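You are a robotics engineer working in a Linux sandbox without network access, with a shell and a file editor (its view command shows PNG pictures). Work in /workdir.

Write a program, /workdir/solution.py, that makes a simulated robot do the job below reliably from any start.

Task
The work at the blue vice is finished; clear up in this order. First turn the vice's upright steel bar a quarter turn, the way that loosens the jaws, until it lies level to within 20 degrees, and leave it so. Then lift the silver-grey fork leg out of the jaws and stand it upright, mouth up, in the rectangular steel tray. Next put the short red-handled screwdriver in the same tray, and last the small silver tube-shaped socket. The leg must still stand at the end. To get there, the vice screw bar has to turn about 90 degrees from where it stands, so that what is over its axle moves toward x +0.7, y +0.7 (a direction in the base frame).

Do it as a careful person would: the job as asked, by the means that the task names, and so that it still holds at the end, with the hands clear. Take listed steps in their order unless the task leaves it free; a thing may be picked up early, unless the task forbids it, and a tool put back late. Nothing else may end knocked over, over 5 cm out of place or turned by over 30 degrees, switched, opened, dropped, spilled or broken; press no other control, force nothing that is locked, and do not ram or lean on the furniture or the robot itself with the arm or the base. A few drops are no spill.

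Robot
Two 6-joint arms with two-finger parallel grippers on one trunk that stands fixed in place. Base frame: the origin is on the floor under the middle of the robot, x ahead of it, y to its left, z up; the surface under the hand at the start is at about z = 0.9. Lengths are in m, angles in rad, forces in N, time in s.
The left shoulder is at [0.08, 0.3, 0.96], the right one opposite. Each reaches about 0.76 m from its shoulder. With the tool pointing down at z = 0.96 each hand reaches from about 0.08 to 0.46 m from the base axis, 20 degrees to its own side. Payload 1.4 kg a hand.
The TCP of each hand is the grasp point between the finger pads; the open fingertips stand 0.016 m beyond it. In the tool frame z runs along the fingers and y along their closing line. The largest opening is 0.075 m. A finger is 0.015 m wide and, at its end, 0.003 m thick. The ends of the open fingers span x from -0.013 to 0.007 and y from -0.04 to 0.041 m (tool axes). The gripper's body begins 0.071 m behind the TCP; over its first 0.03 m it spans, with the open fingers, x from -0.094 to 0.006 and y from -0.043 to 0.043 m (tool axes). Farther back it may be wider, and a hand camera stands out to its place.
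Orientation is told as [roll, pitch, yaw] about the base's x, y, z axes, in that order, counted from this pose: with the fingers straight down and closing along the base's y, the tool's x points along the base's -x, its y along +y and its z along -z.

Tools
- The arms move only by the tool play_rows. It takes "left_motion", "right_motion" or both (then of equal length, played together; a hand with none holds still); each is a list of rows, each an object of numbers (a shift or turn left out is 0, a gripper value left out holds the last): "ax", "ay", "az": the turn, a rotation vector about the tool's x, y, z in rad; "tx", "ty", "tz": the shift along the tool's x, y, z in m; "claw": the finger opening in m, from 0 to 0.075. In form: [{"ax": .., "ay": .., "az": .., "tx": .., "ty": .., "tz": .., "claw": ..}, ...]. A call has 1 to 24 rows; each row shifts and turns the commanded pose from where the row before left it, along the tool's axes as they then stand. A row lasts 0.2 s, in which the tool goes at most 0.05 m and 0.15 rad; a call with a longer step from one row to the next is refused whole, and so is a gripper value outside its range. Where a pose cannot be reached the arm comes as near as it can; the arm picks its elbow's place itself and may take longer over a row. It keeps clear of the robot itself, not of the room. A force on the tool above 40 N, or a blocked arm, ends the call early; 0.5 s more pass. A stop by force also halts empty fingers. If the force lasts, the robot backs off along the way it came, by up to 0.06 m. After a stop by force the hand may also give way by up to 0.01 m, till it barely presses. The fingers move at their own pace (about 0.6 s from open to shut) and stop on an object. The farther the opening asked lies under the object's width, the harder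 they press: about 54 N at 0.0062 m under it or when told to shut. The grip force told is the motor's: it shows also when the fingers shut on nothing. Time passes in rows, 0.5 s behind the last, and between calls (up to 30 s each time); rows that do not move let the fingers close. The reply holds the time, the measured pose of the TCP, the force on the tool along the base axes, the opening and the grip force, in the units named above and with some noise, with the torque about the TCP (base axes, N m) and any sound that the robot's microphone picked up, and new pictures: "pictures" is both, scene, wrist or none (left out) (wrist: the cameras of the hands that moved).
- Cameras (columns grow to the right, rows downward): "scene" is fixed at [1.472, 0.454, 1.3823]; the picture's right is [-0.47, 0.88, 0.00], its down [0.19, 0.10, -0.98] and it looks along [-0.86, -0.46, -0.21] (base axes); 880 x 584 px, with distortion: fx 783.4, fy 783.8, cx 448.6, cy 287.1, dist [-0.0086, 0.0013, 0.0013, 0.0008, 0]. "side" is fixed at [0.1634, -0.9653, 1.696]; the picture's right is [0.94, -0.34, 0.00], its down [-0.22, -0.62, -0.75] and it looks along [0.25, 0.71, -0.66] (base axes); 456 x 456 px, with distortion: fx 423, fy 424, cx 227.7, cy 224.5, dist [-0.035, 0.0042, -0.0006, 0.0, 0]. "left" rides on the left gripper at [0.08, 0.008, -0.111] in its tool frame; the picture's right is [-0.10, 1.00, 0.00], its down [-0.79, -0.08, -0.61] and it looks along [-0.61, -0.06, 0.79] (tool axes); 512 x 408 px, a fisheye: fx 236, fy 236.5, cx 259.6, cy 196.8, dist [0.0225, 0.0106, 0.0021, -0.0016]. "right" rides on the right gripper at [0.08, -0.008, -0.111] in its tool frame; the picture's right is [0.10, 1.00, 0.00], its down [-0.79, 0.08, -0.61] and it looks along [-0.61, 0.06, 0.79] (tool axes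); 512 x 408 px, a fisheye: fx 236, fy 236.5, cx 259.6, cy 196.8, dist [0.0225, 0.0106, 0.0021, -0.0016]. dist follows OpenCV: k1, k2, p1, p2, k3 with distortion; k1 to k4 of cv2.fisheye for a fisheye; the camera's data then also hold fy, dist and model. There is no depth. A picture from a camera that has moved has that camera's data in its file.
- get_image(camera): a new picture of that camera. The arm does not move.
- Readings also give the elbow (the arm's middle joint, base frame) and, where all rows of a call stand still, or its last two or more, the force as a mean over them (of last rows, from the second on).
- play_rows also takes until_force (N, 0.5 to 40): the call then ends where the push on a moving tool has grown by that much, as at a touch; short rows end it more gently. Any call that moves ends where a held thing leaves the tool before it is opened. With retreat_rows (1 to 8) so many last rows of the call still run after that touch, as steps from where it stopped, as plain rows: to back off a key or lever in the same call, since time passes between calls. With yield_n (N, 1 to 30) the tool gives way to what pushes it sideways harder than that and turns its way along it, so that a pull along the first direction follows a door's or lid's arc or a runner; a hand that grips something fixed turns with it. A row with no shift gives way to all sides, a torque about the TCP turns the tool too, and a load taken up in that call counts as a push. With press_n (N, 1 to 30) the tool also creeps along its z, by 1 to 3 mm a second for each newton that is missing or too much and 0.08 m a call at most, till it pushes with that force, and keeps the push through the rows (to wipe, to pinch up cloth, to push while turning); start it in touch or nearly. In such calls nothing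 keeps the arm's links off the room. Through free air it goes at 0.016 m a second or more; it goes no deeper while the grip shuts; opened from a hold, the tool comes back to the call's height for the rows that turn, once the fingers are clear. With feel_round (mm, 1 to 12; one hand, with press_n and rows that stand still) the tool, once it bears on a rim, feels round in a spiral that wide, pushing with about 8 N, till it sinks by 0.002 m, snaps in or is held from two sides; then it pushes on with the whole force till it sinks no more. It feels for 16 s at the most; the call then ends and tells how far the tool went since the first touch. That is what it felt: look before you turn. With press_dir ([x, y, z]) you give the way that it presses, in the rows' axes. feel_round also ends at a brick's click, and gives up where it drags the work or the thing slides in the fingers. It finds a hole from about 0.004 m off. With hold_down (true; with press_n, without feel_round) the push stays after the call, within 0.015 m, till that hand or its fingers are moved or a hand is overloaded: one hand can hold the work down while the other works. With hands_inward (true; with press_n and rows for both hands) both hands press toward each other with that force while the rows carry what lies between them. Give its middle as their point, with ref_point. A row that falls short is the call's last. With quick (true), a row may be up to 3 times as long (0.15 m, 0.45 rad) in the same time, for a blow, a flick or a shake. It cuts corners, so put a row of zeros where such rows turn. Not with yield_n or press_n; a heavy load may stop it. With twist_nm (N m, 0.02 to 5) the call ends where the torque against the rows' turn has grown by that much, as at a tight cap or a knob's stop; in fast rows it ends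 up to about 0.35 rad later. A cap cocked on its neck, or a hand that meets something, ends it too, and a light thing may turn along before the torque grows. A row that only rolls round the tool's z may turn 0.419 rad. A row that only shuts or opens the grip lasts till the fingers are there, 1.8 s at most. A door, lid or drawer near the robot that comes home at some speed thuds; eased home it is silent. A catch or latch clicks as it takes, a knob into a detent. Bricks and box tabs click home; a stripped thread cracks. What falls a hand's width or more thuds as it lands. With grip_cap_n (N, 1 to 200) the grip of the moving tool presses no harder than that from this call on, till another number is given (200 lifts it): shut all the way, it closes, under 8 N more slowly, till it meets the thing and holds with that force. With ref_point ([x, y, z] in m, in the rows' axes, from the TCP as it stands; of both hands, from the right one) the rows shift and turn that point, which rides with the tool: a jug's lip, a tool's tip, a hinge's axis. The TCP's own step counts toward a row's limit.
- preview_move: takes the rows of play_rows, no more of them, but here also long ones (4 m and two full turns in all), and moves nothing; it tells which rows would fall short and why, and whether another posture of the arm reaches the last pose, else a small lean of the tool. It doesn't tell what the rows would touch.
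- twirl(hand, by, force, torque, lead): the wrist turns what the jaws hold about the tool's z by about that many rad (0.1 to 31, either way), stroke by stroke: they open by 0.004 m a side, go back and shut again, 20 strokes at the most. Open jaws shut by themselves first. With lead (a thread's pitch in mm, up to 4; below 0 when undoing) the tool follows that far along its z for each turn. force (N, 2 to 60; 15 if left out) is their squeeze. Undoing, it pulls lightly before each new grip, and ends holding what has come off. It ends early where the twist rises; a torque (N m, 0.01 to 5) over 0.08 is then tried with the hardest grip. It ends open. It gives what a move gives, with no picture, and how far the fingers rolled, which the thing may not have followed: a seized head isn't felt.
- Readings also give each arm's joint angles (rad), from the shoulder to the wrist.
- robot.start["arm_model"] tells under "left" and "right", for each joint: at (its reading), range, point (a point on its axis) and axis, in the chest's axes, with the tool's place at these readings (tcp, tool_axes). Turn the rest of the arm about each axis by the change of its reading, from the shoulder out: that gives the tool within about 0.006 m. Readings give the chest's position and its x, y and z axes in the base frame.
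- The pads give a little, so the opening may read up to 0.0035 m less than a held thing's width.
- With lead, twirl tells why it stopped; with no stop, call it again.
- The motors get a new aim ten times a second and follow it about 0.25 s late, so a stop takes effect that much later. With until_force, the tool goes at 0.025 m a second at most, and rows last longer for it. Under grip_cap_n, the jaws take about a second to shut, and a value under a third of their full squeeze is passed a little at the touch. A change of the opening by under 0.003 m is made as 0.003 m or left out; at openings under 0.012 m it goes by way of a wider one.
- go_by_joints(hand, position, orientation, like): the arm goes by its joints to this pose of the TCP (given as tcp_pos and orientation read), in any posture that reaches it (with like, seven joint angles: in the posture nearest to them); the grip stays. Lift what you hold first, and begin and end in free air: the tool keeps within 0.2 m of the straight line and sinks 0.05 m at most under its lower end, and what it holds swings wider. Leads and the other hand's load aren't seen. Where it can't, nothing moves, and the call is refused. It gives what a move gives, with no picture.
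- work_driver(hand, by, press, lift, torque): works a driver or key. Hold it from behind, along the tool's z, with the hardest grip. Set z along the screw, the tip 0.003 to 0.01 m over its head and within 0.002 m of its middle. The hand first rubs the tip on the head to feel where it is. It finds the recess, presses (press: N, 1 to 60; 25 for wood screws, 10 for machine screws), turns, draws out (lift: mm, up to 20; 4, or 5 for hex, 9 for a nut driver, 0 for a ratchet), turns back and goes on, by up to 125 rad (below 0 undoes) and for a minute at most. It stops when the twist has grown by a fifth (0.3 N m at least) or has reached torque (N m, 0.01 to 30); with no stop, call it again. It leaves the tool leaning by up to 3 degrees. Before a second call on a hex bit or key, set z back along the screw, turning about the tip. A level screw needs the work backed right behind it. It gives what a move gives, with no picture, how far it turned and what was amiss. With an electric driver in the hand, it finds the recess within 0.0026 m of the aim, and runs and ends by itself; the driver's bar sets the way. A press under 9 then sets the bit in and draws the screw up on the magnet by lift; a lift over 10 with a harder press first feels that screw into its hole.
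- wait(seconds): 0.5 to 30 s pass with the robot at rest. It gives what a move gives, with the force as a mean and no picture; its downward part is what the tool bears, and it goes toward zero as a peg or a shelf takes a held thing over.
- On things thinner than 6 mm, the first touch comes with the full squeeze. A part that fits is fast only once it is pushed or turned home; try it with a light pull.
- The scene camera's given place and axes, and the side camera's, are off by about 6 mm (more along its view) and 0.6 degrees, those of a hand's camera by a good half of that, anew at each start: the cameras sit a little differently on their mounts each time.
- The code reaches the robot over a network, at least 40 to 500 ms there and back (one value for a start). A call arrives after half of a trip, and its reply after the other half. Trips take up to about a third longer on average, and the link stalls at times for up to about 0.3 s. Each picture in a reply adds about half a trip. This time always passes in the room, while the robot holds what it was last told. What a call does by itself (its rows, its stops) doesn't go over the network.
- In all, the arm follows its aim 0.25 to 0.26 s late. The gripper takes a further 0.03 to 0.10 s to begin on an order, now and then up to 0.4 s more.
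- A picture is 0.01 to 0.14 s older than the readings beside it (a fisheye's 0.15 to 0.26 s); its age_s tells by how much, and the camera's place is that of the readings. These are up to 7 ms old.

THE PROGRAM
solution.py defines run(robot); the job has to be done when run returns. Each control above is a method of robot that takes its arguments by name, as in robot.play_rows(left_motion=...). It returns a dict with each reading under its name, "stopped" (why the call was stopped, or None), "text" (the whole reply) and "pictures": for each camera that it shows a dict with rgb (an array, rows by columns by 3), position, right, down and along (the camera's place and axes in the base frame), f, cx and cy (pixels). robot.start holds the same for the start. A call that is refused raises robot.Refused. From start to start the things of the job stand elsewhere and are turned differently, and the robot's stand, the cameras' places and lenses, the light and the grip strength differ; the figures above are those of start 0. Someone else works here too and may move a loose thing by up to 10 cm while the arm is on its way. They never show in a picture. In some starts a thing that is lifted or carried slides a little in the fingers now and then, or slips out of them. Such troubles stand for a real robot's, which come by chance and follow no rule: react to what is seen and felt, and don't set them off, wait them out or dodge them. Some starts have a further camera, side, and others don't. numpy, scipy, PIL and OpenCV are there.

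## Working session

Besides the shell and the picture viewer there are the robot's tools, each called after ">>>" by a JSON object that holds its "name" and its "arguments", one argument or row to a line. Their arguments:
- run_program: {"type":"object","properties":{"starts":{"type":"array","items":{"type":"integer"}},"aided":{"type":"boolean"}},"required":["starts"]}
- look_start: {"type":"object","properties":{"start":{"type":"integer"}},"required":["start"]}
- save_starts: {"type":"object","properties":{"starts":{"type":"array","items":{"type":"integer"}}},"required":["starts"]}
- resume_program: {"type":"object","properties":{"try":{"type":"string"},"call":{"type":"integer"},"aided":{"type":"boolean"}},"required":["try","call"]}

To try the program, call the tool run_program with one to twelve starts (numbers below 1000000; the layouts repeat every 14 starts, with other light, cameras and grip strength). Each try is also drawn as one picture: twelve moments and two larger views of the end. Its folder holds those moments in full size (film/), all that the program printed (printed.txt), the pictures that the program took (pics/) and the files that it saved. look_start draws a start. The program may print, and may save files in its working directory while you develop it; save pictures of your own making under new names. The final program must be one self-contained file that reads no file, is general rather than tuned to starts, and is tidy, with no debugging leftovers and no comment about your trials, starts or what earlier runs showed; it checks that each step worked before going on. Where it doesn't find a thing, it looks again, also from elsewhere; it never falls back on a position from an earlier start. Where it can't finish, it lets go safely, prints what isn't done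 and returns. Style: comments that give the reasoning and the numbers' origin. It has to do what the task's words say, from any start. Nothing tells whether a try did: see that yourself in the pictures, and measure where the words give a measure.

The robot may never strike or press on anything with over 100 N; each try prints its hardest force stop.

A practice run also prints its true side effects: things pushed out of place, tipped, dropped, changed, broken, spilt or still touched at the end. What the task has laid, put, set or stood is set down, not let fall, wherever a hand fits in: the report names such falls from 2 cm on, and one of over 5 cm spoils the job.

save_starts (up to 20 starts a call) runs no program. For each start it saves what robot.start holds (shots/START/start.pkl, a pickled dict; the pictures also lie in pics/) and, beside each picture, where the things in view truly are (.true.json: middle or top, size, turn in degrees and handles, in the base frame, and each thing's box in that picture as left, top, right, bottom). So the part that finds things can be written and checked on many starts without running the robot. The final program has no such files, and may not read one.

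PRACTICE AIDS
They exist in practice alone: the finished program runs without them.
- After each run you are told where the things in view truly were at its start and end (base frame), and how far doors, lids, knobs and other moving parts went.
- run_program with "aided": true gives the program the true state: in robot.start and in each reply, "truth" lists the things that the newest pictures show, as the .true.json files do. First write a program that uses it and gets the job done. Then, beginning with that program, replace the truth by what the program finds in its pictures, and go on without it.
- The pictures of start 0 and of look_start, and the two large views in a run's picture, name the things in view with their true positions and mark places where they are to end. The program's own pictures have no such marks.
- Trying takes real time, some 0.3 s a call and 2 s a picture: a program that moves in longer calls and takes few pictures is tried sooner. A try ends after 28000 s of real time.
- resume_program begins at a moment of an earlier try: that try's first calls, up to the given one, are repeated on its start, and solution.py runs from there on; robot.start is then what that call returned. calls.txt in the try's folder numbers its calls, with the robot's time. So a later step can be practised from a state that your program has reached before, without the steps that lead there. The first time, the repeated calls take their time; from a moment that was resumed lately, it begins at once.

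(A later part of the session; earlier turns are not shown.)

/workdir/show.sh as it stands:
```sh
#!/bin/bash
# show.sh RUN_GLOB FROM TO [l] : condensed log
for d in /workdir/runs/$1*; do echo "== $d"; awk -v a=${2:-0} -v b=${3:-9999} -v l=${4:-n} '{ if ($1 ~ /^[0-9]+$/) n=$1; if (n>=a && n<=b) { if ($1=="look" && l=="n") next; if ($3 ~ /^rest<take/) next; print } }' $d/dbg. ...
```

View /workdir/runs/012_start12/film.png

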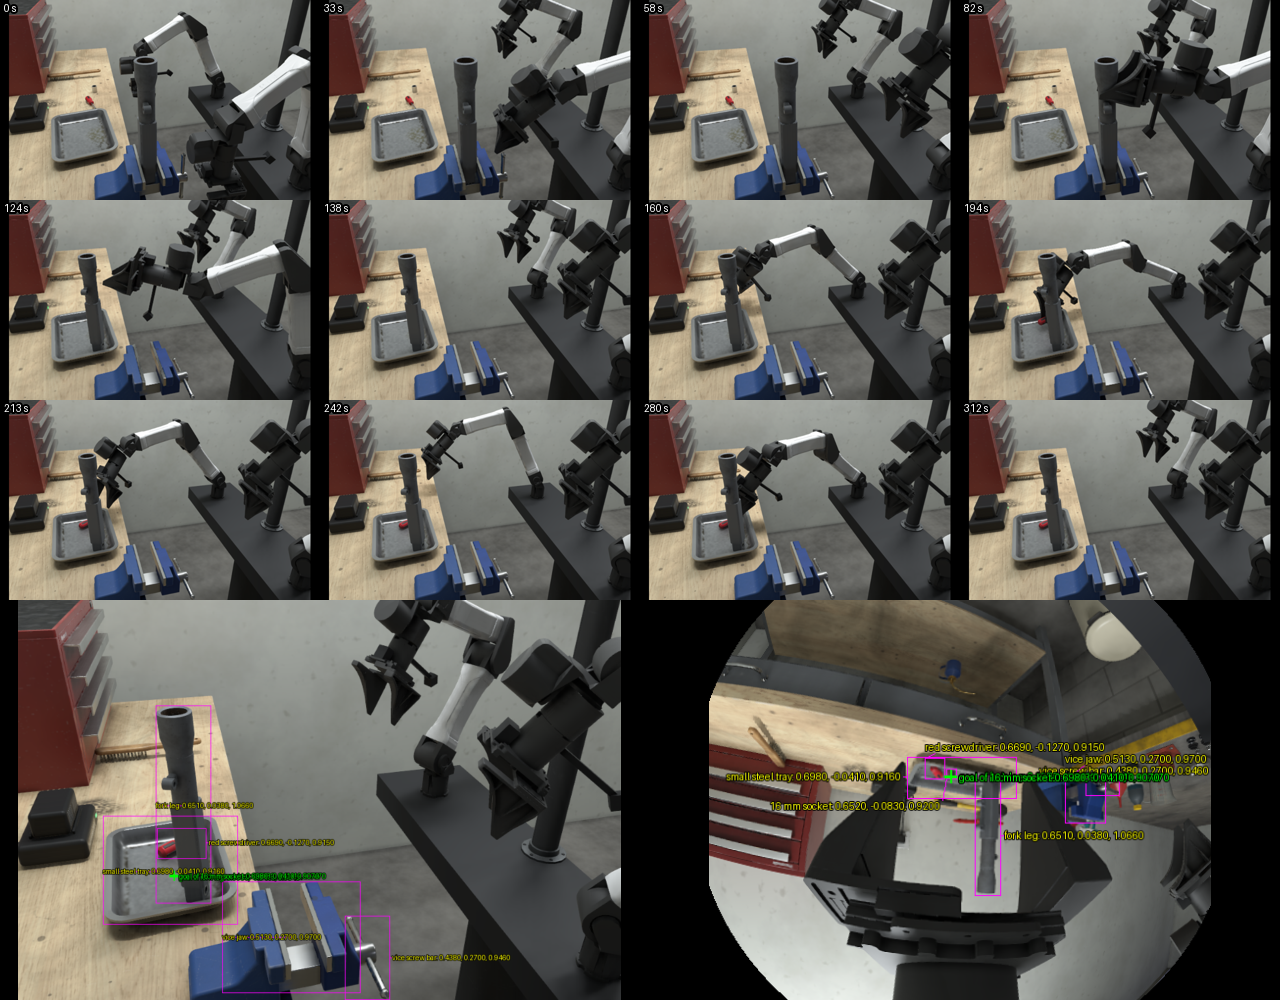

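```bash
cd /workdir && cp -r src tmp/src_v1; ./show.sh 012_start12 24 200 | grep -v "EST\|discover" | cut -c1-150
```

```text
== /workdir/runs/012_start12
 28 r travel<watch n6 true (237,-229,1098) lag (-1,0,3) [ 0.1 -0.   0.1] w74.9 el1.79  
 29 l travel<grip_leg n12 true (444,280,1227) lag (3,-1,-3) [ 0.3  0.1 -0.2] w74.9 el2.23  
 31 l grip_leg<stand_leg n7 true (494,276,1217) lag (2,-0,6) [ 0.  -0.8 -0.1] w74.9 el2.12  
 32 l settle<grip_leg n3 true (496,275,1228) lag (2,0,2) [ 0.1 -0.4 -0.1] w74.9 el2.09  
 33 l settle<grip_leg n3 true (497,275,1227) lag (2,0,-1) [ 0.2 -0.   0.1] w74.9 el2.09  
 34 l settle<grip_leg n3 true (497,275,1227) lag (1,1,-5) [0.2 0.3 0.2] w74.9 el2.09  
 36 l grip_leg<stand_leg n14 true (538,272,1213) lag (2,1,4) [-0.  -0.8  0.1] w74.9 el2.00  
 38 l grip<grip_leg n1 true (539,273,1214) lag (2,0,2) [-0.  -0.5  0.1] w37.4 el1.99  
      TRUTH leg (530, 270, 1124, 0.0, 0)
 43 l carry_leg<stand_leg n18 true (661,36,1157) lag (2,-2,-3) [ 0.1  0.1 -0.2] w37.4 el1.32  
      TRUTH leg (654, 37, 1066, -20.0, 1)
 52 l grip<let_go_of_leg n1 true (663,35,1159) lag (2,-2,-3) [ 0.1  0.1 -0.1] w74.9 el1.32  
 53 l let_go_of_leg<stand_leg n24 true (593,67,1169) lag (-3,1,6) [-0.4 -0.9 -0. ] w74.9 el1.73  
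 54 l let_go_of_leg<stand_leg n5 true (578,75,1169) lag (-3,1,6) [-0.4 -0.9 -0.1] w74.9 el1.80  
      TRUTH leg (652, 39, 1066, -20.0, 0)
 59 l travel<watch n14 true (232,210,1100) lag (-3,3,0) [0.2 0.5 0.2] w74.9 el1.81  
 68 l travel<watch n3 true (231,210,1101) lag (-2,2,-1) [0.3 0.4 0.1] w74.9 el1.81  
 69 r travel<take n14 true (605,-244,993) lag (5,-1,-4) [-0.2 -0.  -0.8] w74.9 el1.04  
 70 r take<stow n3 true (606,-244,990) lag (3,-2,-2) [-0.2 -0.5 -0.7] w74.9 el1.04  
 71 r settle<take n3 true (611,-245,993) lag (2,-3,-5) [-0.2  0.2 -0.6] w74.9 el1.03  
 72 r settle<take n3 true (610,-245,988) lag (1,-3,-5) [-0.1  0.6 -0.4] w74.9 el1.02  
 77 r take<stow n8 true (642,-273,954) lag (3,-1,-3) [0.1 0.2 0.3] w74.9 el0.97  
 78 r settle<take n3 true (646,-275,949) lag (2,1,-3) [0.1 0.3 0.3] w74.9 el0.95  
 79 r settle<take n3 true (647,-274,950) lag (1,1,-3) [0.1 0.4 0.3] w74.9 el0.95  
 84 r take<stow n5 true (661,-286,935) lag (3,-0,-4) [-0.   0.   0.1] w72.2 el0.89  
 85 r settle<take n3 true (663,-289,930) lag (3,0,-4) [0.  0.1 0.1] w72.2 el0.88  
 86 r take<stow n7 true (674,-295,923) lag (2,-2,-5) [-0.1  0.2  0.2] w72.2 el0.81  
 87 r settle<take n3 true (676,-296,922) lag (1,-2,-10) [-0.2  1.1  0.3] w72.2 el0.82  
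 88 r settle<take n3 true (677,-297,916) lag (0,-2,-9) [-0.1  1.1  0.1] w72.2 el0.80  
 89 r grip<take n1 true (679,-297,918) lag (-2,-2,-9) [-0.1  1.2  0.1] w21.1 el0.78  
 90 r put<stow n7 true (661,-285,949) lag (2,1,16) [-0.2 -1.8 -0.4] w21.1 el0.72  
 91 r put<stow n24 true (671,-171,968) lag (1,4,-0) [ 0.  -0.2  0.6] w21.1 el0.89  
 92 r put<stow n9 true (675,-128,971) lag (-1,3,-2) [ 0.2 -0.3  0.6] w21.1 el0.46  
      TRUTH screwdriver (653, -143, 964, -144.0, 22)
 97 r settle<put n3 true (672,-127,954) lag (2,5,14) [ 0.3 -2.   0.7] w21.1 el0.57  
 98 r settle<put n3 true (675,-123,984) lag (1,3,-1) [-0.1 -0.4  0.4] w21.1 el0.50  
 99 r settle<put n3 true (673,-124,964) lag (2,2,3) [ 0.  -0.7  0.2] w21.1 el0.55  
100 r put<stow n14 true (693,-114,936) lag (-3,1,-15) [-0.6  1.7 -0.3] w21.1 el0.52  
101 r settle<put n3 true (697,-114,921) lag (-9,2,-15) [-0.5  3.3 -0.1] w21.1 el0.54  
102 r settle<put n3 true (692,-113,920) lag (-11,2,-14) [-0.4  3.6 -0.1] w21.1 el0.51  
103 r grip<let_go n1 true (690,-112,921) lag (-8,0,-14) [-0.6  2.9 -0.3] w42.1 el0.48  
104 r let_go<stow n10 true (671,-123,931) lag (0,-3,9) [ 0.2 -1.   0.2] w42.1 el0.73  
105 r let_go<stow n9 true (626,-158,977) lag (-3,-2,7) [ 0.1 -0.5  0.2] w42.1 el1.04  
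106 r grip<let_go n1 true (626,-157,976) lag (-3,-2,8) [ 0.1 -0.6  0. ] w74.9 el1.04  
      TRUTH leg (651, 38, 1066, -22.0, 0); screwdriver (669, -127, 915, -143.0, 22); tray (698, -40, 916, 4.0, 0)
119 l travel<watch n3 true (229,209,1101) lag (-1,2,-1) [ 0.3  0.2 -0.1] w74.9 el1.82  
120 r travel<take n10 true (574,-397,989) lag (-3,-1,7) [-0.3 -0.5 -0.6] w74.9 el1.38  
121 r take<stow n3 true (573,-397,990) lag (-2,-1,7) [-0.3 -0.6 -0.6] w74.9 el1.38  
122 r settle<take n3 true (571,-397,995) lag (-2,-2,8) [-0.5 -0.7 -0.7] w74.9 el1.38  
127 r take<stow n8 true (611,-399,955) lag (3,-1,-2) [-0.2 -0.2 -0.2] w74.9 el1.26  
128 r settle<take n3 true (614,-400,954) lag (4,-1,-2) [-0.3 -0.4 -0.4] w74.9 el1.25  
      TRUTH socket (689, -359, 916, 112.0, 0)
133 r take<stow n7 true (577,-400,990) lag (-4,0,5) [0.1 0.1 0.5] w74.9 el1.37  
142 l travel<watch n3 true (229,209,1101) lag (-1,2,-1) [ 0.2  0.2 -0.2] w74.9 el1.82  
143 r travel<take n4 true (612,-352,1001) lag (1,1,-4) [ 0.1  0.6 -0.4] w74.9 el1.19  
144 r take<stow n3 true (613,-352,1001) lag (-1,1,-4) [ 0.1  0.8 -0.6] w74.9 el1.18  
145 r settle<take n3 true (611,-350,995) lag (1,1,-4) [-0.1  0.4 -0.4] w74.9 el1.18  
150 r take<stow n7 true (650,-356,956) lag (4,1,-3) [-0.2 -0.5  0.2] w74.9 el1.01  
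151 r settle<take n3 true (656,-356,957) lag (2,2,-7) [-0.1  0.4  0.2] w74.9 el1.00  
152 r settle<take n3 true (656,-354,954) lag (1,2,-6) [-0.1  0.8  0.1] w74.9 el1.01  
157 r take<stow n5 true (675,-355,938) lag (0,-1,-6) [ 0.1  0.7 -0. ] w48.0 el0.88  
158 r settle<take n3 true (675,-355,932) lag (1,-2,-6) [0.2 0.7 0. ] w48.0 el0.88  
159 r take<stow n8 true (689,-357,922) lag (0,-1,-5) [0.1 0.4 0. ] w48.0 el0.76  
160 r settle<take n3 true (690,-358,919) lag (-0,-1,-5) [ 0.2  0.6 -0.1] w48.0 el0.75  
161 r grip<take n1 true (690,-358,919) lag (-0,-0,-6) [ 0.2  0.7 -0. ] w21.8 el0.75  
162 r put<stow n7 true (670,-356,951) lag (1,-0,16) [-0.2 -1.5  0. ] w21.8 el0.78  
163 r put<stow n24 true (635,-95,972) lag (0,2,-2) [-0.3  0.  -0.1] w21.8 el0.75  
164 r put<stow n1 true (635,-92,972) lag (1,2,-2) [-0.4 -0.1 -0.2] w21.8 el0.74  
      TRUTH socket (632, -92, 970, 124.0, 0)
169 r settle<put n3 true (635,-88,971) lag (1,1,-2) [-0.2 -0.1 -0.3] w21.8 el0.72  
170 r put<stow n16 true (651,-87,925) lag (4,1,-3) [ 0.3 -0.6  0.3] w21.8 el0.73  
171 r settle<put n3 true (658,-85,922) lag (1,-1,-3) [-0.3  0.   0.2] w21.8 el0.73  
172 r settle<put n3 true (659,-85,923) lag (-3,-4,-3) [-0.9  0.8  0.1] w21.8 el0.74  
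173 r settle<put n3 true (656,-86,923) lag (-4,-4,-4) [-1.   1.1 -0. ] w21.8 el0.73  
174 r grip<let_go n1 true (656,-86,922) lag (-4,-5,-4) [-1.2  1.1 -0.1] w41.7 el0.73  
175 r let_go<stow n10 true (635,-89,934) lag (-1,1,9) [ 0.3 -0.9 -0.2] w41.7 el0.89  
176 r let_go<stow n9 true (583,-96,988) lag (-3,-1,4) [-0.1 -0.1 -0.2] w41.7 el1.12  
177 r grip<let_go n1 true (583,-96,987) lag (-4,-0,4) [-0.1 -0.1 -0. ] w74.9 el1.12  
      TRUTH tray (698, -41, 916, 4.0, 0); socket (652, -83, 920, 123.0, 0)
182 l travel<watch n3 true (229,209,1101) lag (-1,2,-1) [ 0.3  0.2 -0.5] w74.9 el1.82  
183 r travel<watch n14 true (241,-229,1102) lag (-5,1,-1) [-0.   0.7  0.7] w74.9 el1.80  
END cpu 52 vice (538,271,901) y-0 t0.2; leg (658,39,1066) y-21 t0.1; tray (704,-41,916) y-176 t0.2; scre (675,-127,915) y-142 t0.1; sock (657,-84,920)
```

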